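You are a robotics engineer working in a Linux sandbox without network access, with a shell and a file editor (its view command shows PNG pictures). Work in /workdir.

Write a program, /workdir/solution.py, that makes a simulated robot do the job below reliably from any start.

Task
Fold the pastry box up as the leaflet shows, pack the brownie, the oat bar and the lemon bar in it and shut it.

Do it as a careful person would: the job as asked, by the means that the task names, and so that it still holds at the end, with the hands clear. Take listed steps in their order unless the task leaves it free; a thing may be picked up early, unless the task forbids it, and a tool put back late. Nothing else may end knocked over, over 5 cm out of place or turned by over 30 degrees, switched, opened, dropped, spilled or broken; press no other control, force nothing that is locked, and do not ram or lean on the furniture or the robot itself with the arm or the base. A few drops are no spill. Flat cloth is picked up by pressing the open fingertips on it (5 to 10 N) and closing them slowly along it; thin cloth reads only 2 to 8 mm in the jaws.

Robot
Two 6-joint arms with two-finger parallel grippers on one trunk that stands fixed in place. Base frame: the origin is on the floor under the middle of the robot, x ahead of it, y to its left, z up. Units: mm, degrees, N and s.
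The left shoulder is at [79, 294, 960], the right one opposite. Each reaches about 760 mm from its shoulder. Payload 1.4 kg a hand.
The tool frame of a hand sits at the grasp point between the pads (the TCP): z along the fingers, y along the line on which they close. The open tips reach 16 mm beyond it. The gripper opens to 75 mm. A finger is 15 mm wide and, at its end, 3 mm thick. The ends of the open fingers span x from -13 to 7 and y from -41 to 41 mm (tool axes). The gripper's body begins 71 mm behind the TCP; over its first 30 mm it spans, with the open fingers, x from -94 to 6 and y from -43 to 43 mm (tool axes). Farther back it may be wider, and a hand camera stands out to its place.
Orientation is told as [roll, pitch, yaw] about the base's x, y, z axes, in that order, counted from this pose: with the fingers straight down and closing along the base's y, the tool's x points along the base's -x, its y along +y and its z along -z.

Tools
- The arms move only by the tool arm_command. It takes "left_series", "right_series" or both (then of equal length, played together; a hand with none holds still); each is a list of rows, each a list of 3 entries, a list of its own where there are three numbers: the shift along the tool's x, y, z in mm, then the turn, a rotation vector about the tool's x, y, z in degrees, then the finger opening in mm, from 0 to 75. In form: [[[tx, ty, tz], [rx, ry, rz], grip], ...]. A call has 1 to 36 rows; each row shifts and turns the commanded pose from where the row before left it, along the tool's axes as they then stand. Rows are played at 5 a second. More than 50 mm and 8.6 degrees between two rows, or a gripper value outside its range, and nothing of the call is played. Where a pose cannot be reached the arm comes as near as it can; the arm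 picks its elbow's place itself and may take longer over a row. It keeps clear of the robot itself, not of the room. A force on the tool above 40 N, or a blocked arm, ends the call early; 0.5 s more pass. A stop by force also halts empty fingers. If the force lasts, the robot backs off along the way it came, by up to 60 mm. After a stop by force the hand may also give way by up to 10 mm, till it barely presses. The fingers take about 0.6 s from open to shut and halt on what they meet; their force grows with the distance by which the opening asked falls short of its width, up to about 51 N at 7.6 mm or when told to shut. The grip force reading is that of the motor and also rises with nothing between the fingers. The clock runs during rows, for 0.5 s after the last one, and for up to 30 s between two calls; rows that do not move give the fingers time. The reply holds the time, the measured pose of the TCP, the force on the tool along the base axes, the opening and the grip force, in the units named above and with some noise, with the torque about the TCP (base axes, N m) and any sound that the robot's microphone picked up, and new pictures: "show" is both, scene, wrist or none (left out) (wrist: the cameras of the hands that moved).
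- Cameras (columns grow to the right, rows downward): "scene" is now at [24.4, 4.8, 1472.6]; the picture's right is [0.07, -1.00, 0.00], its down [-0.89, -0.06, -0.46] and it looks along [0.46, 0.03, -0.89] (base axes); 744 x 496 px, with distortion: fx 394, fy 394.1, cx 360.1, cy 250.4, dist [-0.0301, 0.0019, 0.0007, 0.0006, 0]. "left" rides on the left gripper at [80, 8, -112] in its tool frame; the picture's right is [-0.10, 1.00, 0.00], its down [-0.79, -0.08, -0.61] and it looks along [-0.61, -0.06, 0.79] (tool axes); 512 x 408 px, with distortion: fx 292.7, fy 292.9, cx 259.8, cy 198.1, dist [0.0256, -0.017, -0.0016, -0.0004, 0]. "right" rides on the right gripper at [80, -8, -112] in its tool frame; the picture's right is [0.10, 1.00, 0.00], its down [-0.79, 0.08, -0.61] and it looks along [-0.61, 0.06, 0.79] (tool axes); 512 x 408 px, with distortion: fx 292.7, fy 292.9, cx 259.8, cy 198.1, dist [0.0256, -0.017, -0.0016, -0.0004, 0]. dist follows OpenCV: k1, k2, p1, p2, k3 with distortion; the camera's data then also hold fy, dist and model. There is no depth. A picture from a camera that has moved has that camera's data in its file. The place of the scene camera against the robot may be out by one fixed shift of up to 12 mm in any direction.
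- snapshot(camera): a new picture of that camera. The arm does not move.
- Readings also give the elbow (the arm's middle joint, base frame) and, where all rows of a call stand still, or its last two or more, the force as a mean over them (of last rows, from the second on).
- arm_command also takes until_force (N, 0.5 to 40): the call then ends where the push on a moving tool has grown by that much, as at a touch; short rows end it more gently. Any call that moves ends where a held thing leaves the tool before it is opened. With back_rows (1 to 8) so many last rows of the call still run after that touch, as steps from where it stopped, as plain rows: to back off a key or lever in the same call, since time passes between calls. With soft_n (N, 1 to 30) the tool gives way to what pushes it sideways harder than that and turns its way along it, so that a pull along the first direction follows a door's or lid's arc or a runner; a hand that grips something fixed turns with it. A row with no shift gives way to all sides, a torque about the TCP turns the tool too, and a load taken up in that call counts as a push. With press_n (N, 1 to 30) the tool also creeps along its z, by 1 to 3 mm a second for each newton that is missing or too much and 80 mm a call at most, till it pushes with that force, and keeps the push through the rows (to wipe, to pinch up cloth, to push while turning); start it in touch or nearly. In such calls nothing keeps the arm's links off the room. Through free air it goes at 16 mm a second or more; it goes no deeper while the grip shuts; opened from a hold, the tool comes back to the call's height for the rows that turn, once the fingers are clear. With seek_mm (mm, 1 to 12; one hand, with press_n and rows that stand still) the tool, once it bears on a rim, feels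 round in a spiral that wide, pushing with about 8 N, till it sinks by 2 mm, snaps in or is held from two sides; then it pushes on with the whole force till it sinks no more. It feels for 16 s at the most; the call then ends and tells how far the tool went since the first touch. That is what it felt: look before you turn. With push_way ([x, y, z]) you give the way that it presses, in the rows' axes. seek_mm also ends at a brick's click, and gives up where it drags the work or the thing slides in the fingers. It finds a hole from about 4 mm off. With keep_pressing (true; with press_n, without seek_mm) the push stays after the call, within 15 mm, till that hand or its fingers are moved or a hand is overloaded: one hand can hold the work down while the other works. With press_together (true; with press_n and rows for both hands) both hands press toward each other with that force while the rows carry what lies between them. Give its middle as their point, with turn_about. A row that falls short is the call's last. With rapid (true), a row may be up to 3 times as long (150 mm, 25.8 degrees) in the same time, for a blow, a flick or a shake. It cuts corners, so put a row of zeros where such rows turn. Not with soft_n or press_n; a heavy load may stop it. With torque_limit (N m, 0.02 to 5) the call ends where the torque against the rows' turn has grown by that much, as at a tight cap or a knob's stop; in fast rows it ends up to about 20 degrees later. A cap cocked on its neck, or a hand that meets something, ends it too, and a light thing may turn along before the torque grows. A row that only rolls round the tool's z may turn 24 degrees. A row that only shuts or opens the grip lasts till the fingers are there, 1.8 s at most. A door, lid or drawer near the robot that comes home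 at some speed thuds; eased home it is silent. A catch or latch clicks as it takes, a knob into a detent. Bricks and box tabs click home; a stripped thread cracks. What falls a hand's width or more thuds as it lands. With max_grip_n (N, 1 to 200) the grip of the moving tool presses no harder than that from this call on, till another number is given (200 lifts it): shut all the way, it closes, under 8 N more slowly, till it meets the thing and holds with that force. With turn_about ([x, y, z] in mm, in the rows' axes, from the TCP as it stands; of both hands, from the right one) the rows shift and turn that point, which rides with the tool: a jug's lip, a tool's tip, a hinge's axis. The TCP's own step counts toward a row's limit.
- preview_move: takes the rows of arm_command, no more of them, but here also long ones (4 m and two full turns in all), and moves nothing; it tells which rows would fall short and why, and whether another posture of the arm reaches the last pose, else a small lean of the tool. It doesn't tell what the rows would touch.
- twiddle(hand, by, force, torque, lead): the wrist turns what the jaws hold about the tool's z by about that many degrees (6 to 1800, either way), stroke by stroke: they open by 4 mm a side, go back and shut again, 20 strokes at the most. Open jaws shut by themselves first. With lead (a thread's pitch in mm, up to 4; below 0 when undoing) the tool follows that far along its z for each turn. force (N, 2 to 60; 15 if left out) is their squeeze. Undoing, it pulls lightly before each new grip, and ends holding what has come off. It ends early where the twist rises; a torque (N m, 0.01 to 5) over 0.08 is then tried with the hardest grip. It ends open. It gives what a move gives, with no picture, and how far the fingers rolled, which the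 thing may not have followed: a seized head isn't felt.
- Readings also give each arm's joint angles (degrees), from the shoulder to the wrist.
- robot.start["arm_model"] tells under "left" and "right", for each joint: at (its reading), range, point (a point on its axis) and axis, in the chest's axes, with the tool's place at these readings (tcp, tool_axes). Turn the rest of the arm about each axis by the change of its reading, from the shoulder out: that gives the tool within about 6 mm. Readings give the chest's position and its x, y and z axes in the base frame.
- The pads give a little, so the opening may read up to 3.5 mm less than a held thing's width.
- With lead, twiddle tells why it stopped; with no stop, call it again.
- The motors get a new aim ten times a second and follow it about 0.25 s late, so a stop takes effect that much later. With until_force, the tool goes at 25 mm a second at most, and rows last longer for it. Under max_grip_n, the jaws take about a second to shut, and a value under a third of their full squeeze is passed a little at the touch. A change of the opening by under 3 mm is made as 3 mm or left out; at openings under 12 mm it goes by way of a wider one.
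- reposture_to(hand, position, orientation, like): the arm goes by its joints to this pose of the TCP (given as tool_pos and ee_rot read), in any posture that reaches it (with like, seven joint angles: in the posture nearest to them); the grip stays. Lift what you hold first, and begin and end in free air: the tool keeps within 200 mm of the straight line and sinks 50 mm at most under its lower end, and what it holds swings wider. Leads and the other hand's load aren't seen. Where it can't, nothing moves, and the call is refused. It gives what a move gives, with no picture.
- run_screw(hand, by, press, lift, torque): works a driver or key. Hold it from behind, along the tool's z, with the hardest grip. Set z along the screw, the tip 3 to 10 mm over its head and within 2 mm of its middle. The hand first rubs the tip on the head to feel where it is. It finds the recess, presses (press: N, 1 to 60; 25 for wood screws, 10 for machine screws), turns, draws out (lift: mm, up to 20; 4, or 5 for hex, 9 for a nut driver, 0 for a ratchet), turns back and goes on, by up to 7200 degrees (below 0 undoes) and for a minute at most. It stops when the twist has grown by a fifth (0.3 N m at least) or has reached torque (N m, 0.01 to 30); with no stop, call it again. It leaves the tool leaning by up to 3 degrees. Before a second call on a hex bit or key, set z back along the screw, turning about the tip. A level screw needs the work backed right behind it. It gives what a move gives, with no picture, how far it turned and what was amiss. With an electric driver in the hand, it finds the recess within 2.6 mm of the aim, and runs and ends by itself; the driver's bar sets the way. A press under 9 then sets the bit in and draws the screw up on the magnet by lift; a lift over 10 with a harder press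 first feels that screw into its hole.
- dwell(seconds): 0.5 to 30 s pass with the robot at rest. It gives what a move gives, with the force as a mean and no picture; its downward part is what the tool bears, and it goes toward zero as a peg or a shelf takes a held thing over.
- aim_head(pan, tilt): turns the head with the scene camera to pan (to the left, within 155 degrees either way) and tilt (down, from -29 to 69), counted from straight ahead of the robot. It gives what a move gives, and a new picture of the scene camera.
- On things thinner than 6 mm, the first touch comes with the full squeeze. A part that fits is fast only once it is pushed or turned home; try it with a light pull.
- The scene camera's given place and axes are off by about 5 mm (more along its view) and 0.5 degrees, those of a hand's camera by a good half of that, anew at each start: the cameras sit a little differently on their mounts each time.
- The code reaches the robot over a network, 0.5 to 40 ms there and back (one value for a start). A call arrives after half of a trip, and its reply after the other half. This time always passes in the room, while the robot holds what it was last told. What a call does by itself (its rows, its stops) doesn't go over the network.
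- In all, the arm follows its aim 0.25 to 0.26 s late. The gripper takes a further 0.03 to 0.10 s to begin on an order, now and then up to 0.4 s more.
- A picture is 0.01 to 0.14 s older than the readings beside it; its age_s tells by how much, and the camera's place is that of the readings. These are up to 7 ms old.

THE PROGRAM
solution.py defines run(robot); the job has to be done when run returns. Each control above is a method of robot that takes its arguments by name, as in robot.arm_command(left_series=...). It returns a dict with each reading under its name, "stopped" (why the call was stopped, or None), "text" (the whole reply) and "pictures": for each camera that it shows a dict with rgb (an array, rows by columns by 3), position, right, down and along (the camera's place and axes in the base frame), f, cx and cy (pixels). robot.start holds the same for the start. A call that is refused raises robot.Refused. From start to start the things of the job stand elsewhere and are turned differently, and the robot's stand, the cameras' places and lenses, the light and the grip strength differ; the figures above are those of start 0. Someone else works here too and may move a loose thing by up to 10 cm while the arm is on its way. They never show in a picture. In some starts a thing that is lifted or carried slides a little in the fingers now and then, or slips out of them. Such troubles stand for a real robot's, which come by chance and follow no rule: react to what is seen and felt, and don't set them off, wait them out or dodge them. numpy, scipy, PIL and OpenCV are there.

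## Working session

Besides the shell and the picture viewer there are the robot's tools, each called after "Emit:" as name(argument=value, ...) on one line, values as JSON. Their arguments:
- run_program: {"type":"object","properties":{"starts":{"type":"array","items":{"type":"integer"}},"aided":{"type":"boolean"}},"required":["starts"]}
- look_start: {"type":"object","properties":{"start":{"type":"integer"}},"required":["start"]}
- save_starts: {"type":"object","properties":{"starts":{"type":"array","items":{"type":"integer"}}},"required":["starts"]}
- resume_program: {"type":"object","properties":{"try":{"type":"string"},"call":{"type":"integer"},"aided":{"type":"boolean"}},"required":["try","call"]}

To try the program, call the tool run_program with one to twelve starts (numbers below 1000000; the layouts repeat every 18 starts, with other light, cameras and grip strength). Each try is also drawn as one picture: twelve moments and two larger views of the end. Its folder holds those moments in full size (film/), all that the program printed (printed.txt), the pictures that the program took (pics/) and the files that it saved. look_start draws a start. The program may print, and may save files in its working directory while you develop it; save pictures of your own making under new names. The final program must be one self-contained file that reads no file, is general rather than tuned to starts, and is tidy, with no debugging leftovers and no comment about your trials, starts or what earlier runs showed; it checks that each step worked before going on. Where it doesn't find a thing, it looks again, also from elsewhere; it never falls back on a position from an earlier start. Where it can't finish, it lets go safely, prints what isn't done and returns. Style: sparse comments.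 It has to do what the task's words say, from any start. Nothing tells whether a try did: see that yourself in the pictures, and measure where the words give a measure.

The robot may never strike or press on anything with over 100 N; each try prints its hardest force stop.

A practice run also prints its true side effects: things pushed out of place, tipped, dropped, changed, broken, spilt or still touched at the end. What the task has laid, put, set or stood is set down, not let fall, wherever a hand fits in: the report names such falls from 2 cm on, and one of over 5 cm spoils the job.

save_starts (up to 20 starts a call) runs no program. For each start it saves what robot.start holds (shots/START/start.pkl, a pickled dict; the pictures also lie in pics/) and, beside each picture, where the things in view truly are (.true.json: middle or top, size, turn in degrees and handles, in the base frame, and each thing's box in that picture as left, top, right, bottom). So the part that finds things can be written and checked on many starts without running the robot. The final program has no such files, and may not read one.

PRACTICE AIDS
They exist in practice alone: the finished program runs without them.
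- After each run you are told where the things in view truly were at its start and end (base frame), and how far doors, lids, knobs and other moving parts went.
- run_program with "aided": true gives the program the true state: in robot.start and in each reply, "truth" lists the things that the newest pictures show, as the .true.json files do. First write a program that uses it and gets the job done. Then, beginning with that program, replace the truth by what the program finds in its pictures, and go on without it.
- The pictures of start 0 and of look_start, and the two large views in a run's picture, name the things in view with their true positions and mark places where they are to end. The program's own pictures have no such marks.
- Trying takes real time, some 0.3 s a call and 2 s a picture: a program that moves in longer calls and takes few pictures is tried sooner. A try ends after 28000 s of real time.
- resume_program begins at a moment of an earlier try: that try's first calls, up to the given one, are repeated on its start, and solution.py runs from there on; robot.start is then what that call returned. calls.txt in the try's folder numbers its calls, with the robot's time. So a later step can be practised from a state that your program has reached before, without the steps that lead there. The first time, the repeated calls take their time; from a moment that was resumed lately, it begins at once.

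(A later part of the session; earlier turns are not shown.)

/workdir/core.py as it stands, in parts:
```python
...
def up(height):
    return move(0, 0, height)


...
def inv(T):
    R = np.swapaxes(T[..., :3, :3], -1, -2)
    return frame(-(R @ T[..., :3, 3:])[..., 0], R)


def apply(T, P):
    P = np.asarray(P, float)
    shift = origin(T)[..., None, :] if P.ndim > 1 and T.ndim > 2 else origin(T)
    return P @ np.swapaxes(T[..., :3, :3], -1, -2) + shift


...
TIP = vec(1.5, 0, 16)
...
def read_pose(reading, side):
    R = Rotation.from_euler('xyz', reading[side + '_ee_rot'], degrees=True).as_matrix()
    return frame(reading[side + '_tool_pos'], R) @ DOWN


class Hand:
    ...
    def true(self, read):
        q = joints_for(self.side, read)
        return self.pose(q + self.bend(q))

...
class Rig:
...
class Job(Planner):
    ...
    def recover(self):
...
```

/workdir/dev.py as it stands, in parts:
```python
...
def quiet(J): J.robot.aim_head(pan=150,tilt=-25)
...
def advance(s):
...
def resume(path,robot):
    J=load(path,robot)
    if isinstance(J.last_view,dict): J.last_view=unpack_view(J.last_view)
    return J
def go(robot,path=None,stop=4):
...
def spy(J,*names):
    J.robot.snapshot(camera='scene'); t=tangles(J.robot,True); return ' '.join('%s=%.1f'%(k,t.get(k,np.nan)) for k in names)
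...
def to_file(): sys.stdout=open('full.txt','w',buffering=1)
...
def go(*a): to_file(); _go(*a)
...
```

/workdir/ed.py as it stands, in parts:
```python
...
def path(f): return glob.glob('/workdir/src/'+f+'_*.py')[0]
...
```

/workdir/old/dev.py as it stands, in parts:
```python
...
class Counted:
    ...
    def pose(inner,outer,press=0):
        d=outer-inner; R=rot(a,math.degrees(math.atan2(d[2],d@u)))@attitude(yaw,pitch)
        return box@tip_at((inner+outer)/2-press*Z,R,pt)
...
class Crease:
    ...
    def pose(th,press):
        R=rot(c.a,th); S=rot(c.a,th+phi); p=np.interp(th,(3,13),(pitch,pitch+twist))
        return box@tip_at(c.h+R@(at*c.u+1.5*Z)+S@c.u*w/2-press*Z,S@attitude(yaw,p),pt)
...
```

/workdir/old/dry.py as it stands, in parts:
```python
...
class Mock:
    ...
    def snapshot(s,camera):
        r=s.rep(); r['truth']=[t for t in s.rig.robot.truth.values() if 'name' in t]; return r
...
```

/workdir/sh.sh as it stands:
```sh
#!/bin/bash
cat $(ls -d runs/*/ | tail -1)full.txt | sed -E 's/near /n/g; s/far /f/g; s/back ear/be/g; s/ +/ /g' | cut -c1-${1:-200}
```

```bash
cd /workdir && cat src/f_rig.py
```

```text
# ---------------------------------------------------------------- moving the robot

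class Stopped(Failed):
    pass


class Slipped(Failed):
    pass


def read_pose(reading, side):
    R = Rotation.from_euler('xyz', reading[side + '_ee_rot'], degrees=True).as_matrix()
    return frame(reading[side + '_tool_pos'], R) @ DOWN


class Hand:
    """Keeps an arm's aim and translates between true and read poses."""
    # Unknowns: joint offsets, joint give under weight, the arm's base, the camera's mount.
    USUAL = np.array([0] * 6 + [0.03, 0.12, 0.32, 0.05] + [0, 0, 0, 0.15, -0.5] + [0] * 6, float)
    SPREAD = np.array([1, 1, 1, 2.5, 2.5, 2.5] + [0.05, 0.12, 0.12, 0.15] + [14, 12, 5, 0.4, 0.5] + [3, 3, 5, 0.3, 0.3, 0.3])

    def __init__(self, side, reading):
        self.side = side
        self.command = read_pose(reading, side)
        self.lens = inv(self.command) @ View(reading['pictures'][side]).told
        self.grip = float(np.clip(reading[side + '_opening'], 0, 75))
        self.shots, self.tips = [], []
        self.adopt(np.zeros(len(self.SPREAD)))

    def adopt(self, errors):
        self.errors = errors
        x = errors + self.USUAL
        root = frame(shoulder_of(self.side))
        self.offset, self.flex = x[:6], np.r_[0, x[6:10], 0]
        self.base = root @ nudge(np.r_[x[10:15], 0]) @ inv(root)
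        self.mount = self.lens @ nudge(x[15:])

    def bend(self, q):
        return self.offset + self.flex * gravity_levers(self.side, q)

    def joints(self, T):
        return joints_for(self.side, inv(self.base) @ T)

    def pose(self, q):
        return self.base @ skeleton(self.side, q)[0]

    def true(self, read):
        q = joints_for(self.side, read)
        return self.pose(q + self.bend(q))

    def as_read(self, T):
        q = self.joints(T)
        if (q[..., 2] < FORE_BEND + 3).any():
            raise Failed(f'the {self.side} hand cannot reach that far')
        return skeleton(self.side, q - self.bend(q - self.bend(q)))[0]

    def leaning(self, T, force, point):
        """The aim at which the soft joints hold the tool at T while its point presses with that force."""
        def place(q):
            return origin(self.pose(q) @ frame(point))

        q = self.joints(T)
        torque = vec(*(((place(q + d) - place(q)) * force).sum(-1) for d in np.eye(6) * 0.01)) / math.radians(10)
        self.as_read(T)
        return self.pose(q + JOINT_GIVE * torque)

    def spheres(self, T, opening):
        return apply(self.base, arm_spheres(self.side, self.joints(T), opening))

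    @property
    def aim(self):
        return self.true(self.command)


class Rig:
    def __init__(self, robot):
        self.robot, self.reading = robot, robot.start
        self.hands = {side: Hand(side, robot.start) for side in SIDE}
        self.head_shift, self.head_error = np.eye(4), np.eye(4)
        self.heard = ''

    def pose(self, side):
        return self.hands[side].true(read_pose(self.reading, side))

    def opening(self, side):
        return self.reading[side + '_opening']

    def squeeze(self, side):
        return self.reading[side + '_gripper_force']

    def spheres(self, side):
        return self.hands[side].spheres(self.pose(side), self.opening(side))

    def play(self, paths, grips=None, carrying=False, **options):
        """Plays true poses, one a row; a grip is one number or one a row. Short lists stay at their last entry."""
        paths = {side: join(path) for side, path in paths.items()}
        grips = {side: np.atleast_1d((grips or {}).get(side, hand.grip)).clip(0, 75) for side, hand in self.hands.items()}
        count = max(len(a) for a in (*paths.values(), *grips.values()))

        def filled(a):
            return a[np.arange(count).clip(0, len(a) - 1)]

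        aims = {side: filled(paths.get(side, join(hand.aim))) for side, hand in self.hands.items()}
        grips = {side: filled(grips[side]) for side in SIDE}
        if arm_gap(*(self.hands[side].spheres(aims[side], grips[side]) for side in SIDE)).min() < -3:
            raise Failed('the arms would meet')
        commands = {side: self.hands[side].as_read(aims[side]) for side in SIDE}
        sides, done = list(paths), 0
        for _ in range(count + 3):
            done = self.play_some(sides, commands, grips, done, options)
            why = self.reading['stopped']
            if why:
                self.forget_aims(paths)
                if 'left the tool' not in why:
                    raise Stopped(why)
                if carrying:
                    raise Slipped(why)
                sides, done = list(SIDE), min(done, count - 1)
            if done >= count:
                return

    def play_some(self, sides, commands, grips, first, options):
        """Sends one call's worth of rows from first on, and tells with which row to go on."""
        series, source = {side: [] for side in sides}, []
        last = {side: self.hands[side].command for side in sides}
        for i in range(first, len(commands[sides[0]])):
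            parts = max(steps_between(last[side], commands[side][i], 49, 8.5) for side in sides)
            if source and len(source) + parts > 36:
                break
            for side in sides:
                way = blend(last[side], commands[side][i], np.arange(parts + 1) / parts)
                series[side] += [[list(d[:3]), list(d[3:]), float(grips[side][i])] for d in twist(inv(way[:-1]) @ way[1:])]
                last[side] = commands[side][i]
            source += [i] * parts
        self.reading = self.robot.arm_command(**{side + '_series': series[side] for side in sides}, **options)
        self.heard += self.reading.get('heard') or ''
        row = re.search(r'row (\d+)', self.reading['stopped'] or '')
        i = source[min(int(row[1]), len(source)) - 1] if row else source[-1]
        for side in sides:
            self.hands[side].command, self.hands[side].grip = commands[side][i], float(grips[side][i])
        return i + 1

    def forget_aims(self, moved):
        """A stop sets both aims to where the hands are; those that were moving get theirs anew."""
        for side, hand in self.hands.items():
            hand.command = read_pose(self.reading, side)
        for side in moved:
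            with contextlib.suppress(Failed):
                self.reposture(side)

    def reposture(self, side):
        command = self.hands[side].command
        orientation = Rotation.from_matrix((command @ DOWN)[:3, :3]).as_euler('xyz', degrees=True)
        try:
            self.reading = self.robot.reposture_to(hand=side, position=list(origin(command)), orientation=list(orientation),
                                                   like=self.reading[side + '_joint angles'])
            why = self.reading['stopped']
        except self.robot.Refused as refusal:
            why = refusal
        if why:
            self.forget_aims(())
            raise Failed(f'the {side} hand is held back: {why}')

    def go(self, side, path, grip=None, force=None, point=TIP, **options):
        """Moves one hand; force is what its point is to press with."""
        path = path if force is None else self.hands[side].leaning(path, force, point)
        self.play({side: path}, None if grip is None else {side: grip}, **options)

    def set_grip(self, side, opening, rows=3, **options):
        self.go(side, self.hands[side].aim, [opening] * rows, **options)

    def wait(self, seconds):
        self.reading = self.robot.dwell(seconds=seconds)
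        self.heard += self.reading.get('heard') or ''

    def settle(self, side):
        """In free air: brings a hand that was held back onto its aim."""
        distance, angle = apart(self.hands[side].command, read_pose(self.reading, side))
        if distance > 6 or angle > 2:
            self.reposture(side)

    def view(self, camera):
        view = View(self.reading['pictures'][camera])
        view.arms = [self.spheres(side) for side in SIDE]
        if camera == 'scene':
            view.T = self.head_shift @ view.told @ self.head_error
        else:
            view.read, view.slop = read_pose(self.reading, camera), 2.5
            view.T = self.pose(camera) @ self.hands[camera].mount
        return view

    def look(self, camera):
        self.reading = {**self.reading, 'pictures': self.robot.snapshot(camera=camera)['pictures']}
        return self.view(camera)

    def turn_head(self, pan, tilt):
        self.reading = self.robot.aim_head(pan=pan, tilt=tilt)
        return self.view('scene')


# ---------------------------------------------------------------- keeping clear
# A margin is zero where something gets too tight; it counts about one for each millimetre to spare.

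ROOMY = 25
ARMS_APART = 35


class Mover(Rig):
    """Knows where things stand and moves the hands round them."""
    setbacks = 0

    def __init__(self, robot):
        super().__init__(robot)
        self.table, self.blocks, self.cakes, self.box, self.angles = np.eye(4), [], {}, None, {}
        self.packed, self.load = {}, None
        self.busy = {}  # hands at work, each with the way that it has to go back along before it lets go, if any

    def whim(self, shape):
        """Random costs, so that what has just failed is tried another way."""
        return np.random.default_rng(self.setbacks).uniform(0, 4 * min(self.setbacks, 3), shape)

    def all_cakes(self):
        return {**self.cakes, **{name: self.box @ T for name, T in self.packed.items()}}

    def room_gap(self, P, radii):
        return np.min([(block.distance(P) - radii).min(-1) for block in self.blocks] + [np.full(P.shape[:-2], 999)], 0)

    def inland(self, P):
        return apply(inv(self.table), P)[..., 1]

    def cake_gap(self, P, radii, but=None):
        cakes = self.all_cakes() if but else self.cakes
        gaps = [(cake_block(name, T).distance(P) - radii).min(-1) for name, T in cakes.items() if name != but]
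        return np.min(gaps + [np.full(P.shape[:-2], 999)], 0)

    def margin(self, side, T, opening=0, box=None, angles=None, touch=(), other=None, tips=False):
        """How much room an arm has. Its fingers may meet the panels or the cake in touch, its very tips all panels."""
        hand = self.hands[side]
        q = hand.joints(T)
        read = q - hand.bend(q)
        panels = {} if box is None else {name: box @ pose for name, pose in unfold(angles).items()
                                         if (apply(pose, PANELS[name].outline)[..., 2] > 8).any() or (origin(box)[..., 2] > TABLE + 5).any()}
        shape = np.broadcast_shapes(q.shape[:-1], np.shape(opening), *(p.shape[:-2] for p in panels.values()),
                                    () if other is None else other.shape[:-2])
        margin = np.broadcast_to(3 * (slack(read) - 2), shape).copy()
        ok = margin > -20
        margin[~ok] -= 60

        def each(a, axes):
            return np.broadcast_to(a, shape + np.shape(a)[np.ndim(a) - axes:])[ok]

        if not ok.any():
            return margin
        S = apply(hand.base, arm_spheres(side, each(q, 1), each(opening, 0)))
        believed = arm_spheres(side, each(read, 1), each(opening, 0))
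        cake = next((name for name in touch if name in CAKES), None)
        first = 0 if tips else TIPS
        gaps = [margin[ok], self.room_gap(S, RADII) - (0 if cake and not tips else 8), 2 * self.cake_gap(S, RADII, cake) - 4,
                3 * (S[:, FINGERS:, 2] - RADII[FINGERS:] - TABLE - CARD).min(1)]
        if tips:
            gaps.append(1.5 * (S[:, :FINGERS, 2] - RADII[:FINGERS] - TABLE - CARD).min(1))
        elif not cake:
            gaps.append(np.where(S[:, :2, 2] < TABLE + 9, self.inland(S[:, :2]) - 6, 999).min(1))
        for block, P, spare in ((CHEST, S, 3), (CHEST, believed, 11), (NECK, believed, 15), (SHOULDERS[side], believed, 15)):
            gaps.append(2 * ((block.distance(P[:, :-3]) - RADII[:-3]).min(1) - spare))
        for name, pose in panels.items():
            start = FINGERS if name in touch else first
            block = Block(each(pose, 2), PANELS[name].low, PANELS[name].high)
            gaps.append(3 * (block.distance(S[:, start:-4]) - RADII[start:-4]).min(1))
        if other is not None:
            gaps.append(arm_gap(S, each(other, 2)) - ARMS_APART)
        margin[ok] = np.min(gaps, 0)
        return margin

    def free_margin(self, side, T, opening):
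        margin = self.margin(side, T, opening, self.box, self.angles, self.load[1:2] if self.load else (), self.spheres(OTHER[side]), True)
        return np.minimum(margin, self.load_margin(T)) if self.load else margin

    def find_way(self, start, goal, margin, travel, spread, bias=0):
        """A path of numbers from start to goal that keeps its margin, with the margin at each point.

        travel tells how many millimetres a step in the numbers comes to.
        """
        ends = margin(np.array([start, goal]))
        length = travel(goal - start)

        def ways(x, count):
            t = np.linspace(0, 1, count)[:, None]
            bumps = np.stack([np.interp(t, (0, 0.25, 0.75, 1), k) for k in ((0, 1, 0, 0), (0, 0, 1, 0))])
            return start + t * (goal - start) + (x.reshape(len(x), 2, 1, -1) * bumps).sum(1)

        def lack(way):
            gone = np.cumsum(travel(np.diff(way, axis=1, prepend=way[:, :1])), 1)
            left = gone[:, -1:] - gone
            wanted = np.minimum(ROOMY, np.minimum(ends[0] - 2 + 0.3 * gone, ends[1] - 2 + 0.3 * left))
            return np.maximum(wanted - margin(way), 0), gone[:, -1]

        def score(x):
            short, gone = lack(ways(x, count))
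            return -short.max(1) - short.mean(1) - (gone - length) / 100

        best, dense = np.zeros(2 * len(start)), int(length / 8) + 30
        for count, wide in ((int(length / 30) + 12, 0.6), (int(length / 15) + 20, 1.5), (dense, 1)):
            if lack(ways(best[None], dense))[0].max() < (3 if wide < 1 else 12):
                break
            centre = np.tile(bias * np.ones(len(start)), 2) if wide != 1 else best
            best, _ = search(score, centre, np.tile(spread, 2) * wide, 100, 14, enough=-3)
        way = ways(best[None], dense)[0]
        margins = margin(way)
        if margins.min() < min(0, ends.min() - 6):
            raise Failed('found no free way')
        return way, margins

    def paced(self, way, margins, travel, fastest=45):
        """Picks rows from a dense path: short ones where it is tight."""
        tight = np.min([np.pad(margins, 3, 'edge')[i:i + len(margins)] for i in range(7)], 0)
        clock = np.cumsum(travel(np.diff(way, axis=0, prepend=way[:1])) / np.clip(1.4 * tight, 10, fastest) + 1e-6)
        ticks = np.linspace(0, clock[-1], math.ceil(clock[-1]) + 1)[1:]
        return np.array([np.interp(ticks, clock, column) for column in way.T]).T

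    def fly(self, side, T, opening=None):
        """Takes a free hand to T."""
        hand = self.hands[side]
        opening = hand.grip if opening is None else opening
        if opening < hand.grip - 3.5:
            self.narrow(side, opening)

        def travel(dq):
            return norm(dq * (8, 6, 7, 5, 4.5, 5))

        way, margins = self.find_way(hand.joints(hand.aim), hand.joints(T), lambda q: self.free_margin(side, hand.pose(q), hand.grip),
                                     travel, vec(14, 14, 16, 22, 14, 20), vec(0, -4, -5, 9, 0, 0))
        path = join(hand.pose(self.paced(way, margins, travel)), T, T)
        self.go(side, path, [hand.grip] * (len(path) - 2) + [opening], carrying=bool(self.load))
        self.settle(side)

    def narrow(self, side, opening):
        """Closes empty jaws, once they are clear of what they held."""
        hand, wide = self.hands[side], self.hands[side].grip
        for attempt in range(3):
            margins = self.free_margin(side, hand.aim, np.linspace(wide, opening, 12))
            if attempt or margins.min() < min(20, margins[0] - 3):
                self.withdraw(side, 25)
            self.set_grip(side, opening, max_grip_n=200)
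            if self.opening(side) < opening + (3 if opening else 1.2):
                return
            self.set_grip(side, wide)
        raise Failed(f'something is caught in the {side} hand')

    def within_reach(self, side, way):
        """A path as far as the hand can follow it."""
        q = self.hands[side].joints(way)
        return way[:max(np.cumprod(slack(q - self.hands[side].bend(q)) > 0.5).sum(), 1)]

    def withdraw(self, side, distance):
        """Draws a hand back along its fingers."""
        self.go(side, self.within_reach(side, back_off(self.hands[side].aim, np.linspace(0, distance, int(distance / 12) + 2))))
        self.busy.pop(side, None)

    def stand_aside(self, side, points=None, avoid=None, card=None):
        """Parks a free hand where it hides none of the points, away from the arm's spheres in avoid and the points in card."""
        hand = self.hands[side]
        bearing, radius, height, pitch = combinations(np.arange(-80, 71, 10), (150, 210, 280), (190, 250, 330), (0, 25)).T
        tips = shoulder_of(side) * (1, 1, 0) + vec(radius * cosd(bearing), radius * sind(bearing), TABLE + height)
        T = join(hand.aim, tip_at(tips, bearing, pitch))
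        S = hand.spheres(T, 30)
        cost = 3 * np.maximum(ROOMY + 5 - self.free_margin(side, T, 30), 0) + norm(S - S[0]).mean(1) / 40
        cost[0] -= 8
        if avoid is not None:
            cost += 2 * np.maximum(ARMS_APART + 45 - arm_gap(S[:, None], avoid.reshape(-1, len(RADII), 3)).min(1), 0)
        if card is not None:
            cost += 2 * np.maximum(40 - (norm(S[:, :, None] - card[::3]).min(-1) - RADII).min(-1), 0)
        if points is not None:
            cost += [100 * hidden_by(centres, origin(self.eye), points).mean() for centres in S]
        if cost.argmin():
            self.fly(side, T[cost.argmin()], 0)
```

```bash
cd /workdir && cat > solution.py <<'E'
import sys; sys.path.insert(0,'/workdir')
from dev import *
def run(robot):
    to_file()
    J=resume('094_start33/ck0690',robot)
    names='back','lid','flap','near wing','far wing','near side','far side','top','inner','near back ear','far back ear'
    w0=Rig.wait
    def w(s,t):
        w0(s,t)
        if t!=3: return
        print('waited',spy(s,*names),s.reading['left_ft_force'])
        side='left'; T=s.hands[side].true(read_pose(s.reading,side))
        for z in (0,2,4,6,8,11,14,18,24):
            s.go(side,up(z)@T); print(z,spy(s,*names),apply(inv(s.box)@s.pose(side),TIP))
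    Rig.wait=w
    for i in range(3):
        try:
            if not J.advance(): break
        except Failed as e: print('failed',e); J.setbacks+=1; J.recover()
    w0(J,20); print(spy(J,*names))
    print([t for t in robot.snapshot(camera='scene')['truth'] if 'lid' in t['name'] and 'box' in t['name']])
    quiet(J)
E
```

```text
(no output)
```

Emit:
resume_program(try="094_start33", call=690, aided=true)

```text
start 33: the program ran to its end; ended at 1658 s after 46 calls; force stops 0; side effects: none; picture: runs/101_start33/film.png
truly, at the start (base frame, mm): pastry box middle [378.0, -87.0, 741.0], turned 9.0 degrees; brownie middle [605.0, -350.0, 752.0], turned 143.0 degrees; pastry box inside top [378.0, -85.0, 743.0], turned 9.0 degrees; oat bar middle [506.0, -350.0, 751.0], turned 73.0 degrees; lemon bar middle [573.0, -503.0, 750.0], turned -17.0 degrees; pastry box left back ear middle [242.0, 17.0, 741.0], turned to 0.0 degrees (shut 90.0, open 0.0); pastry box left side middle [261.0, -105.0, 741.0], turned to -0.0 degrees (shut 90.0, open 0.0); pastry box back wall middle [360.0, 36.0, 741.0], turned to -0.0 degrees (shut 90.0, open 0.0); pastry box left front ear middle [279.0, -226.0, 741.0], turned to -0.0 degrees (shut 90.0, open 0.0); pastry box inner wall middle [406.0, -270.0, 741.0], turned to -0.0 degrees (shut 90.0, open 0.0); pastry box wall top middle [402.0, -240.0, 741.0], turned to -0.0 degrees (shut 90.0, open 0.0); pastry box front wall middle [397.0, -210.0, 741.0], turned to -0.0 degrees (shut 90.0, open 0.0); pastry box left lid wing middle [234.0, 141.0, 741.0], turned to 0.0 degrees (shut 90.0, open 0.0); pastry box lid middle [342.0, 154.0, 741.0], turned to 0.0 degrees (shut 90.0, open 0.0); pastry box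 right back ear middle [478.0, 52.0, 741.0], turned to 0.0 degrees (shut 90.0, open 0.0); pastry box right side middle [496.0, -69.0, 741.0], turned to 0.0 degrees (shut 90.0, open 0.0)
truly, at the end (base frame, mm): pastry box wall top middle [409.0, -157.0, 797.0], turned to 85.6 degrees (shut 90.0, open 0.0); pastry box lid flap middle [411.0, -149.0, 793.0], turned to 91.3 degrees (shut 90.0, open 0.0); pastry box front wall middle [409.0, -160.0, 769.0], turned to 89.5 degrees (shut 90.0, open 0.0); pastry box inner wall middle [410.0, -153.0, 770.0], turned to 93.6 degrees (shut 90.0, open 0.0); pastry box lid middle [428.0, -57.0, 806.0], turned to 86.6 degrees (shut 90.0, open 0.0); pastry box right lid wing middle [513.0, -79.0, 785.0], turned to 88.1 degrees (shut 90.0, open 0.0); pastry box right side middle [516.0, -82.0, 769.0], turned to 89.5 degrees (shut 90.0, open 0.0); pastry box back wall middle [444.0, 31.0, 769.0], turned to 87.3 degrees (shut 90.0, open 0.0); box leaflet middle [770.0, -58.0, 873.0], turned -79.0 degrees; lid middle [781.0, -385.0, 856.0], turned -90.0 degrees; takeaway cup middle [780.0, -385.0, 796.0], turned -90.0 degrees
truly, parts that move: pastry box left back ear turns from 90 (shut) to 0 (open) degrees: 0 at the start, 0 to 90 on the way, 89.4 at the end; pastry box left side turns from 90 (shut) to 0 (open) degrees: -0 at the start, -0 to 89.5 on the way, 89.5 at the end; pastry box back wall turns from 90 (shut) to 0 (open) degrees: -0 at the start, -0 to 90.4 on the way, 87.3 at the end; pastry box left front ear turns from 90 (shut) to 0 (open) degrees: -0 at the start, -0 to -0 on the way, -0 at the end; pastry box inner wall turns from 90 (shut) to 0 (open) degrees: -0 at the start, -0 to 93.6 on the way, 93.6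 at the end; pastry box wall top turns from 90 (shut) to 0 (open) degrees: -0 at the start, -0 to 85.7 on the way, 85.6 at the end; pastry box front wall turns from 90 (shut) to 0 (open) degrees: -0 at the start, -0 to 90.3 on the way, 89.5 at the end; pastry box left lid wing turns from 90 (shut) to 0 (open) degrees: 0 at the start, 0 to 91.2 on the way, 91.2 at the end
```

```bash
cd /workdir && ./sh.sh 900
```

```text
[690] Close lid left [ 0. -1. -12.] 24.4
[699] hold on 0.3 0.2 {lid=55.1 flap=85.9} 318 323
[704] closing 81.4 1.7
[705] closing 85.7 2.9
[706] closing 90.0 2.4
waited back=90.4 lid=91.7 flap=90.5 nwing=91.2 fwing=88.1 nside=89.5 fside=89.5 top=85.6 inner=93.6 nbe=90.0 fbe=90.0 [-2.3, 2.4, 9.2]
0 back=90.4 lid=91.6 flap=90.5 nwing=91.2 fwing=88.1 nside=89.5 fside=89.5 top=85.6 inner=93.6 nbe=90.0 fbe=90.0 [ -0.8 -33.5 56.3]
2 back=90.4 lid=91.6 flap=90.5 nwing=91.2 fwing=88.1 nside=89.5 fside=89.5 top=85.6 inner=93.6 nbe=90.0 fbe=90.0 [ -0.7 -33.5 56.8]
4 back=90.4 lid=91.6 flap=90.5 nwing=91.2 fwing=88.1 nside=89.5 fside=89.5 top=85.6 inner=93.6 nbe=90.0 fbe=90.0 [ -0.6 -33.2 57.3]
6 back=90.0 lid=91.2 flap=90.5 nwing=91.2 fwing=88.1 nside=89.5 fside=89.5 top=85.6 inner=93.6 nbe=89.6 fbe=89.6 [ -1. -33. 59.4]
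8 back=89.9 lid=90.3 flap=90.5 nwing=91.2 fwing=88.1 nside=89.5 fside=89.5 top=85.6 inner=93.6 nbe=89.6 fbe=89.6 [ -1.1 -33.1 61.8]
11 back=89.3 lid=89.4 flap=90.5 nwing=91.2 fwing=88.1 nside=89.5 fside=89.5 top=85.6 inner=93.6 nbe=89.6 fbe=89.6 [ -1.7 -32.7 64.7]
14 back=88.8 lid=89.2 flap=90.5 nwing=91.2 fwing=88.1 nside=89.5 fside=89.5 top=85.6 inner=93.6 nbe=89.5 fbe=89.5 [ -1.5 -32.7 66.5]
18 back=87.6 lid=88.4 flap=90.5 nwing=91.2 fwing=88.1 nside=89.5 fside=89.5 top=85.6 inner=93.6 nbe=89.5 fbe=89.5 [ -2.2 -32.5 70.9]
24 back=87.3 lid=86.6 flap=91.3 nwing=91.2 fwing=88.1 nside=89.5 fside=89.5 top=85.6 inner=93.6 nbe=89.4 fbe=89.4 [ -2.4 -31.2 76.4]
[732] observe (421.1 -67.4 0 y-10.7) 641/655 back 90>85 (87) lid 90>88 (87) err [-4.9 -2.4 -0.7]
back=87.3 lid=86.6 flap=91.3 nwing=91.2 fwing=88.1 nside=89.5 fside=89.5 top=85.6 inner=93.6 nbe=89.4 fbe=89.4
[{'name': 'pastry box lid flap', 'centre': [411.0, -149.0, 793.0], 'handles': [[411.0, -150.0, 777.0]], 'moves': 'turns', 'axis': [0.98, -0.18, 0.0], 'pivot': [411.0, -147.0, 816.0], 'now': 91.3, 'shut_open': [90.0, 0.0]}, {'name': 'pastry box lid', 'centre': [428.0, -57.0, 806.0], 'moves': 'turns', 'axis': [0.98, -0.18, 0.0], 'pivot': [444.0, 32.0, 796.0], 'now': 86.6, 'shut_open': [90.0, 0.0]}, {'name': 'pastry box right lid wing', 'centre': [513.0, -79.0, 785.0], 'handles': [[511.0, -93.0, 769.0]], 'moves': 'turns', 'axis': [0.18, 0.98, -0.11], 'pivot': [513.0, -73.0, 806.0], 'now': 88.1, 'shut_open': [90.0, 0.0]}, {'name': 'pastry box left lid wing', 'centre': [341.0, -48.0, 785.0], 'handles': [[339.0, -62.0, 769.0]], 'moves': 'turns', 'axis': [-0.18, -0.98, 0.11], 'pivot': [342.0, -42.0, 806.0], 'now': 91.2, 'shut_open': [90.0, 0.0]}]
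```

```bash
cd /workdir && grep -E "^\[[0-9]+\] (Close|Flap|Raise|Wing|Seat|Lock|pack|placing|place)" runs/094_start33/full.txt | cut -c1-100; ls runs/094_start33/ | grep ck | tr '\n' ' '; cat src/i_plan.py
```

```text
[118] place 6 16 9.2 2 (360.5 63.3 0 y44.8)
[344] place 8 11 11.9 1 (412.8 -48.3 0 y28.5)
[400] place 7 10 10.7 1 (322.1 -178.5 0 y1.2)
[491] Lock inner wall right [45.  1. 22.] 25.0
[515] Seat front wall right [ 0. 90.  0.] 25.0
[524] Raise back wall left [ 0. -1.  0.] 15.3
[543] Wing near wing left [ 24.   0. 160.] 14.3
[566] Wing far wing left [  0.  12. 156.] 17.9
[586] Seat front wall right [ 0. 90.  0.] 25.0
[595] place 3 3 17.0 53 (420.7 -65.3 0 y-10.6)
[605] Flap flap left [-30.  -1. -24.   0.] 17.0
[628] Raise back wall left [  0.  -1. -12.] 17.7
[644] Seat front wall right [ 0. 90.  0.] 25.0
[690] Close lid left [  0.  -1. -12.] 24.4
[714] Close lid left [ 0. -1.  0.] 24.1
ck0052.pkl ck0070.pkl ck0095.pkl ck0118.pkl ck0168.pkl ck0191.pkl ck0219.pkl ck0242.pkl ck0260.pkl ck0287.pkl ck0307.pkl ck0326.pkl ck0344.pkl ck0362.pkl ck0379.pkl ck0400.pkl ck0431.pkl ck0451.pkl ck0470.pkl ck0491.pkl ck0515.pkl ck0524.pkl ck0543.pkl ck0566.pkl ck0586.pkl ck0595.pkl ck0605.pkl ck0628.pkl ck0644.pkl ck0654.pkl ck0666.pkl ck0680.pkl ck0690.pkl ck0714.pkl ck0736.pkl # ---------------------------------------------------------------- choosing how and where to work

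def jaws(inner, lean, opening, flip, skew=0):
    """In a crease's frame: a hand across it with the inner fingertip at inner, leaning in over the base."""
    return frame(inner) @ turn(X, lean) @ move(0, opening / 2, 0) @ attitude(90 + 90 * flip) @ turn(Y, skew) @ frame(-TIP)


def inner_tip(opening, flip):
    return TIP + vec(0, flip * (opening / 2 + 1.5), 0)


def by_faces(x, y, way, flip, skew=0):
    """In a panel's frame: a hand that holds it by its faces, the fingers pointing that way."""
    return move(x, y, 0) @ turn(Z, way) @ turn(Y, 90) @ turn(Z, 90 * flip) @ turn(Y, skew) @ frame(-TIP)


def ramp(force, rows, more=0):
    return np.minimum(np.arange(1, rows + more + 1) / rows, 1)[:, None] * force


FRONT = turn(Z, 180)
SLANTS = np.array([(0, 0), (0, 50), (0, -50), (15, 0), (15, 45), (15, -45), (30, 0), (42, 0)], float)


def finger_on(side, P, slant):
    """Shut fingers with their toe on P; slant holds their pitch and how far the hand is swung off the arm's line."""
    return tip_at(P, heading(side, P) + slant[..., 1], slant[..., 0], point=TOE)


class Step:
    """Something that one hand does to the box, while a helper may hold it.

    Each option has a cost and a few telling poses in the box frame; shape gives the box's angles at these.
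    Doing it gives the angles that have to be looked at afterwards; guesses are other ways in which it may have come out.
    """
    helper, bearing, guesses = None, vec(0, 0, 0), ()

    def sketch(self, options, cost, poses, openings, shape, touch):
        self.options, self.cost, self.poses, self.openings = options, np.ravel(cost), poses, np.array(openings, float)
        self.shape, self.touch = shape, touch

    def review(self, angles):
        """Whether the angles that were seen afterwards will do; marks what was in the way as not yet folded."""
        return True

    def swept(self):
        """Points that the raised card passes through."""
        size = self.poses.shape[:2]
        P = np.vstack([surface({name: np.broadcast_to(angle, size)[i, k] for name, angle in self.shape.items()}, 36)
                       for i in (0, -1) for k in range(size[1])])
        return np.unique(P[P[:, 2] > 15].round(), axis=0)


class Finger:
    """A helper that holds the box down with a fingertip on one of the spots."""
    opening, touch = 0, ()

    def __init__(self, angles, x, y):
        self.shape, self.spots = dict(angles), bare(angles, lattice(x, y, CARD))
        self.cost = (norm(self.spots - self.spots[0])[:, None] / 40 + SLANTS[:, 0] / 15).ravel()

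    def poses(self, side, boxes):
        return back_off(finger_on(side, apply(boxes, self.spots)[:, :, None], SLANTS).reshape(len(boxes), -1, 1, 4, 4), (25, 0))

    def take(self, job, side, option):
        job.press(side, self.poses(side, job.box[None])[0, option, 1], 18)
        job.follow()

    def leave(self, job, side):
        job.go(side, up(vec(2, 8)) @ job.pose(side))
        job.withdraw(side, 22)


class WallGrip:
    """A helper that holds the locked tray by its front wall."""
    opening, touch = 16, ('front', 'top', 'inner', 'near front ear', 'far front ear')
    options = combinations((0, 35, -35), (1, -1), (0, 15, -15, 30, -30))
    cost = abs(options[:, 0]) / 15 + abs(options[:, 2]) / 6

    def __init__(self, shape):
        along, flip, skew = self.options.T
        self.shape, self.grips = shape, FRONT @ jaws(vec(along, 88.7, 28), 0, 9.5, flip, skew)

    def poses(self, side, boxes):
        return boxes[:, None, None] @ tipped(self.shape.get('tilt', 0)) @ self.grips[:, None]

    def take(self, job, side, option):
        T = job.box @ self.grips[option]
        job.approach(side, T, 30, 45)
        job.go(side, T, [0] * 4, max_grip_n=200)
        job.busy[side] = join(T)
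        job.note('wall', job.opening(side))
        if not 6 < job.opening(side) < 13:
            raise Failed('missed the front wall')

    def leave(self, job, side):
        job.set_grip(side, 26)
        job.withdraw(side, 45)
        job.angles = {**job.angles, 'grips': job.angles['grips'] + 1}


class Planner(Carrier):
    """Picks hands, options and the box's place for the steps, and moves the box there."""
    doing = None

    def rate(self, step, boxes, breadth=1):
        """For each place of the box: the margin of the best choice, its cost, hand and option, and the helper's option."""
        each, choices, places = np.arange(len(boxes)), [], boxes[:, None, None]
        P = apply(boxes, step.swept)
        room = np.min([CHEST.distance(P).min(-1) - 4, self.room_gap(P, 0) - 8, self.inland(apply(boxes, step.bearing)) - 15], 0)
        for side, costs in zip(SIDE, step.cost + self.whim((2, len(step.cost)))):
            margins = self.margin(side, places @ step.poses, step.openings, places, step.shape, step.touch).min(-1)
            margins = np.minimum(margins, room.clip(None, ROOMY)[:, None])
            for option in np.argsort(costs - margins - 50 * (margins > 0))[:, :breadth if step.helper else 1].T:
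                margin, cost, hold = margins[each, option], costs[option], np.zeros(len(boxes), int)
                live = margin > 0
                if step.helper and live.any():
                    busy = self.hands[side].spheres(boxes[live, None] @ step.poses[option[live]], step.openings)
                    gap, hold[live] = self.rate_helper(OTHER[side], step.helper, boxes[live], busy)
                    margin[live], cost[live] = np.minimum(margin[live], gap), cost[live] + step.helper.cost[hold[live]]
                choices.append((margin, cost, np.full(len(boxes), side), option, hold))
        best = np.argmax([margin - cost + 50 * (margin > 0) for margin, cost, *_ in choices], 0)
        return [np.array(column)[best, each] for column in zip(*choices)]

    def rate_helper(self, side, helper, boxes, busy):
        """For each box, the margin of the helper's best option while the other arm takes up the busy spheres, and that option."""
        T = helper.poses(side, boxes)
        margin = self.margin(side, T, helper.opening, boxes[:, None, None], helper.shape, helper.touch).min(-1)
        i, j = np.nonzero(margin > 0)
        S = self.hands[side].spheres(T[i, j], helper.opening)
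        for k in range(busy.shape[1]):
            margin[i, j] = np.minimum(margin[i, j], arm_gap(S[:, min(k, S.shape[1] - 1)], busy[i, k]) - ARMS_APART)
        best = (np.minimum(margin, ROOMY) - helper.cost - self.whim(len(helper.cost)) + 50 * (margin > 0)).argmax(1)
        return margin[np.arange(len(boxes)), best], best

    def can(self, step, least=1):
        return self.rate(step, self.box[None], 3)[0][0] > least

    def box_margin(self, boxes):
        """How well the box keeps on the table and clear of the other things."""
        P = apply(boxes, surface(self.angles))
        inland = self.inland(apply(boxes, vec(0, (0, 80), 0))).min(-1)
        return np.min([self.room_gap(P, 0) - 8, self.cake_gap(P, 0) - 10, CHEST.distance(P).min(-1) - 12, inland - 35], 0)

    @contextlib.contextmanager
    def without_cakes(self):
        cakes, self.cakes = self.cakes, {}
        try:
            yield cakes
        finally:
            self.cakes = cakes

    def best_place(self, steps, shun):
        """The place for the box that suits the first step and as many of the next as may be, far from the cakes to shun."""
        rng = np.random.default_rng(1 + self.setbacks)
        boxes = join(self.box, on_table(*rng.uniform((230, -200, -25), (560, 260, 85), (6000, 3)).T))
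        with self.without_cakes() as cakes:
            least = np.minimum(self.box_margin(boxes) + 8, ROOMY)
            P = apply(boxes, surface(self.angles, 60))
            liking = rng.uniform(0, 4, len(boxes)) + 6 * (np.arange(len(boxes)) == 0)
            liking -= sum(3 * (cake_block(name, T).distance(P).min(-1) < 30) for name, T in cakes.items())
            liking += sum(norm(origin(boxes) - origin(cakes[name])) / 5 for name in shun) - 99 * bool(shun) * (np.arange(len(boxes)) == 0)
            passed = 0
            for step in steps:
                order = np.argsort(-least - liking)[:(least > (8 if passed else 2)).sum()]
                margins = np.zeros(0)
                while len(margins) < len(order) and (margins > 15).sum() < (40 if step.helper else 300):
                    margins = np.r_[margins, self.rate(step, boxes[order[len(margins):len(margins) + 60]])[0]]
                if not (margins > (8 if passed else 3)).any():
                    break
                order, passed = order[:len(margins)], passed + 1
                boxes, least, liking = boxes[order], np.minimum(least[order], margins), liking[order]
        self.note('place', passed, len(steps), least.max(), (least > 8).sum(), boxes[(least + liking).argmax()])
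        if not passed:
            raise Failed(f'found no place to fold the {steps[0].name}')
        return boxes[(least + liking).argmax()]

    def box_way(self, goal):
        """Poses for the box on its way to the goal, 5 mm apart."""
        def travel(d):
            return norm(d * (1, 1, 4))

        start = vec(*origin(self.box)[:2], yaw_of(self.box))
        end = vec(*origin(goal)[:2], start[2] + wrap(yaw_of(goal) - start[2]))
        way, margins = self.find_way(start, end, lambda x: self.box_margin(on_table(*np.moveaxis(x, -1, 0))), travel, vec(30, 30, 10))
        return join(self.box, on_table(*self.paced(way, margins, travel, 5).T))

    def elbow_room(self, step, box):
        """Points that the arms come low over when they do a step with the box there."""
        with self.without_cakes():
            _, _, (side,), (option,), (hold,) = self.rate(step, box[None], 3)
        S = self.hands[side].spheres(box @ step.poses[option], step.openings)
        if step.helper:
            S = np.vstack([S, self.hands[OTHER[side]].spheres(step.helper.poses(OTHER[side], box[None])[0, hold], step.helper.opening)])
        rims = S[..., None, :] + RADII[:, None, None] * vec((1, -1, 0, 0), (0, 0, 1, -1), 0)
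        return footprint(rims[S[..., 2] - RADII < TABLE + 40])

    def clear_way(self, goal, reserved, cramped):
        """Parks the cakes that lie on the box's way and, if it is cramped, at the reserved points."""
        def in_way(name):
            block = cake_block(name, self.cakes[name])
            gaps = block.distance(way * (1, 1, 0) + TABLE * Z).min(-1)
            return gaps[0] < 18 or gaps.min() < min(14, gaps[-1] - 3) or cramped and block.distance(reserved).min(initial=99) < 15

        with self.without_cakes():
            way = apply(self.box_way(goal)[::-4], surface(self.angles, 36))
        for _ in range(8):
            name = next(filter(in_way, self.nearest_first()), None)
            if name is None:
                return
            if not self.park(name, np.vstack([reserved, footprint(way)])):
                raise Failed(f'cannot reach the {name}')

    def slide(self, goal):
        """Drags the blank toward the goal with a fingertip of each hand, as far as they reach."""
        boxes = self.box_way(goal)[:45]
        flat = bare(self.angles, lattice((-125, -60, 0, 60, 125), (-190, -125, -60, 0, 60, 125, 190, 250, 310), CARD))
        while len(boxes) > 1:
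            rows = np.linspace(0, len(boxes) - 1, 6)
            keys, lagging = boxes[rows.astype(int)], boxes[(0.7 * rows).astype(int)]  # the fingertips slip a little
            picks = []
            for side in SIDE:
                T = finger_on(side, np.swapaxes(apply(keys, flat), 0, 1)[:, None], SLANTS[:, None])
                margin = np.min([self.margin(side, T, 0, at, self.angles) for at in (keys, lagging)] + [self.inland(apply(T, TOE)) - 10], 0)
                margin = margin.min(-1).clip(None, 15) - SLANTS[:, 0] / 12
                spot = np.flatnonzero(margin.max(1) > 2)
                slant = margin[spot].argmax(1)
                picks.append((flat[spot], SLANTS[slant], margin[spot, slant], self.hands[side].spheres(T[spot, slant], 0)))
            (a, _, room_a, arm_a), (b, _, room_b, arm_b) = picks
            if len(a) and len(b):
                room = np.minimum(np.minimum(room_a[:, None], room_b), arm_gap(arm_a[:, None], arm_b).min(-1) - ARMS_APART)
                score = room + np.minimum(norm(a[:, None] - b), 300) / 20 - 100 * (room < 2) + self.whim(room.shape)
                if score.max() > 0:
                    break
            boxes = boxes[:len(boxes) * 2 // 3]
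        else:
            raise Failed('found no hold to slide the box by')
        paths = {}
        for side, (spots, slants, _, _), i in zip(SIDE, picks, np.unravel_index(score.argmax(), score.shape)):
            paths[side] = finger_on(side, apply(boxes, spots[i]), slants[i])
        self.note('slide', len(boxes), boxes[-1], room.flat[score.argmax()])
        for side in SIDE:
            self.stand_aside(side, avoid=self.hands[OTHER[side]].spheres(paths[OTHER[side]][:1], 0))
        for side in SIDE:
            self.press(side, paths[side][0], 13)
        self.make_sure('right')
        self.box = boxes[-1]
        self.rub(paths)
        for side in SIDE:
            self.withdraw(side, 30)
        self.observe({name: 4 for name in SIDES if self.angles.get(name, 0) > 60})

    def rub(self, paths):
        """Takes pressing fingertips along their paths, pushing on as hard as it takes for them to keep up."""
        ways = {side: unit(np.gradient(apply(path, TOE), axis=0) + 1e-9) for side, path in paths.items()}
        push, last = dict.fromkeys(SIDE, 6.0), len(paths['left']) - 1
        for rows in np.array_split(np.arange(last + 1), last // 6 + 1) + [[last] * 3] * 4:
            for side in SIDE:
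                borne = self.reading[side + '_ft_force'][2]
                paths[side] = up(0.15 * (borne - np.clip(borne, 11, 19))) @ paths[side]
            self.play({side: self.hands[side].leaning(paths[side][rows], push[side] * ways[side][rows] - 13 * Z, TOE) for side in SIDE})
            lags = {side: (apply(paths[side][rows[-1]], TOE) - apply(self.pose(side), TOE)) @ ways[side][rows[-1]] for side in SIDE}
            push = {side: np.clip(push[side] + 0.22 * lags[side], 0, 14) for side in SIDE}
            if rows[-1] == last and max(lags.values()) < 2.5:
                break
        self.note('rubbed', push, lags)
        self.play({side: join(self.hands[side].leaning(path[-1], -4 * Z, TOE), up(vec(0, 6)) @ path[-1]) for side, path in paths.items()})

    def drag(self, goal):
        """Drags the locked tray toward the goal by its front wall, as far as one hand reaches."""
        boxes, grip, best = self.box_way(goal), WallGrip(self.angles), []
        for side in SIDE:
            margin = self.margin(side, grip.poses(side, boxes)[:, :, 0], 16, boxes[:, None], self.angles, grip.touch)
            least = np.minimum.accumulate(margin)
            count = (least > 3).sum(0)
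            score = 5 * count + np.minimum(least[count - 1, np.arange(len(count))], 15) - grip.cost
            best.append((score.max(), side, score.argmax(), count[score.argmax()]))
        _, side, option, count = max(best)
        if count < 2:
            raise Failed('found no hold to drag the box by')
        path = boxes[:count] @ grip.grips[option]
        self.note('drag', side, count, len(boxes), boxes[count - 1])
        self.stand_aside(OTHER[side], avoid=self.hands[side].spheres(path[::4], 16))
        grip.take(self, side, option)
        self.box, self.busy[side] = boxes[count - 1], None
        self.go(side, join(path, path[-1]))
        grip.leave(self, side)
        self.observe()

    def approach(self, side, T, opening, distance=30, check=True):
        """Flies a hand to a place behind T, makes sure that the box is still there, and goes in along the fingers."""
        self.fly(side, back_off(T, distance), opening)
        if check:
            self.make_sure(side)
        self.busy[side] = None
        self.go(side, back_off(T, [d for d in (70, 55, 42, 30, 20, 13, 8, 4, 1.5, 0) if d < distance]))

    def press(self, side, T, force):
        self.approach(side, T, 0, 25, check=False)
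        self.go(side, T, force=ramp(-force * Z, 5, 1), point=TOE)
        if apply(self.pose(side), TOE)[2] > apply(T, TOE)[2] + 7:
            raise Failed('the fingertip met something on its way down')

    def place_for(self, steps, shun=()):
        """Moves the box until the first step can be done, and as many of the next as may be."""
        goal = self.best_place(steps, shun)
        for _ in range(5):
            distance, angle = apart(self.box, goal)
            there = distance < 20 and angle < 6
            if there and self.calibrated_at is not None and max(apart(self.box, self.calibrated_at) * vec(1, 3)) > 80:
                self.calibrated_at = None
                with contextlib.suppress(Failed):
                    self.calibrate(5, 0)
            if there and self.can(steps[0]):
                return
            with self.without_cakes():
                cramped = there and self.can(steps[0])
            goal = self.box if cramped else goal
            self.clear_way(goal, self.elbow_room(steps[0], goal), cramped)
            if not cramped:
                (self.drag if locked(self.angles) else self.slide)(goal)
        raise Failed('could not move the box into reach')

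    def perform(self, step):
        (margin,), _, (side,), (option,), (hold,) = self.rate(step, self.box[None], 3)
        self.note(type(step).__name__, step.name, side, step.options[option], margin)
        other, self.doing = OTHER[side], step
        if step.helper:
            self.stand_aside(side, avoid=self.hands[other].spheres(step.helper.poses(other, self.box[None])[0, hold], 0))
            step.helper.take(self, other, hold)
        else:
            self.stand_aside(other, avoid=self.hands[side].spheres(self.box @ step.poses[option], step.openings))
        loose = step.do(self, side, *step.options[option])
        views = [self.look(side)]
        if other in self.busy:
            step.helper.leave(self, other)
        self.observe(loose, views, step.guesses)
        self.doing = None
        if not step.review(self.angles):
            raise Failed(f'the {step.name} did not stay')
```

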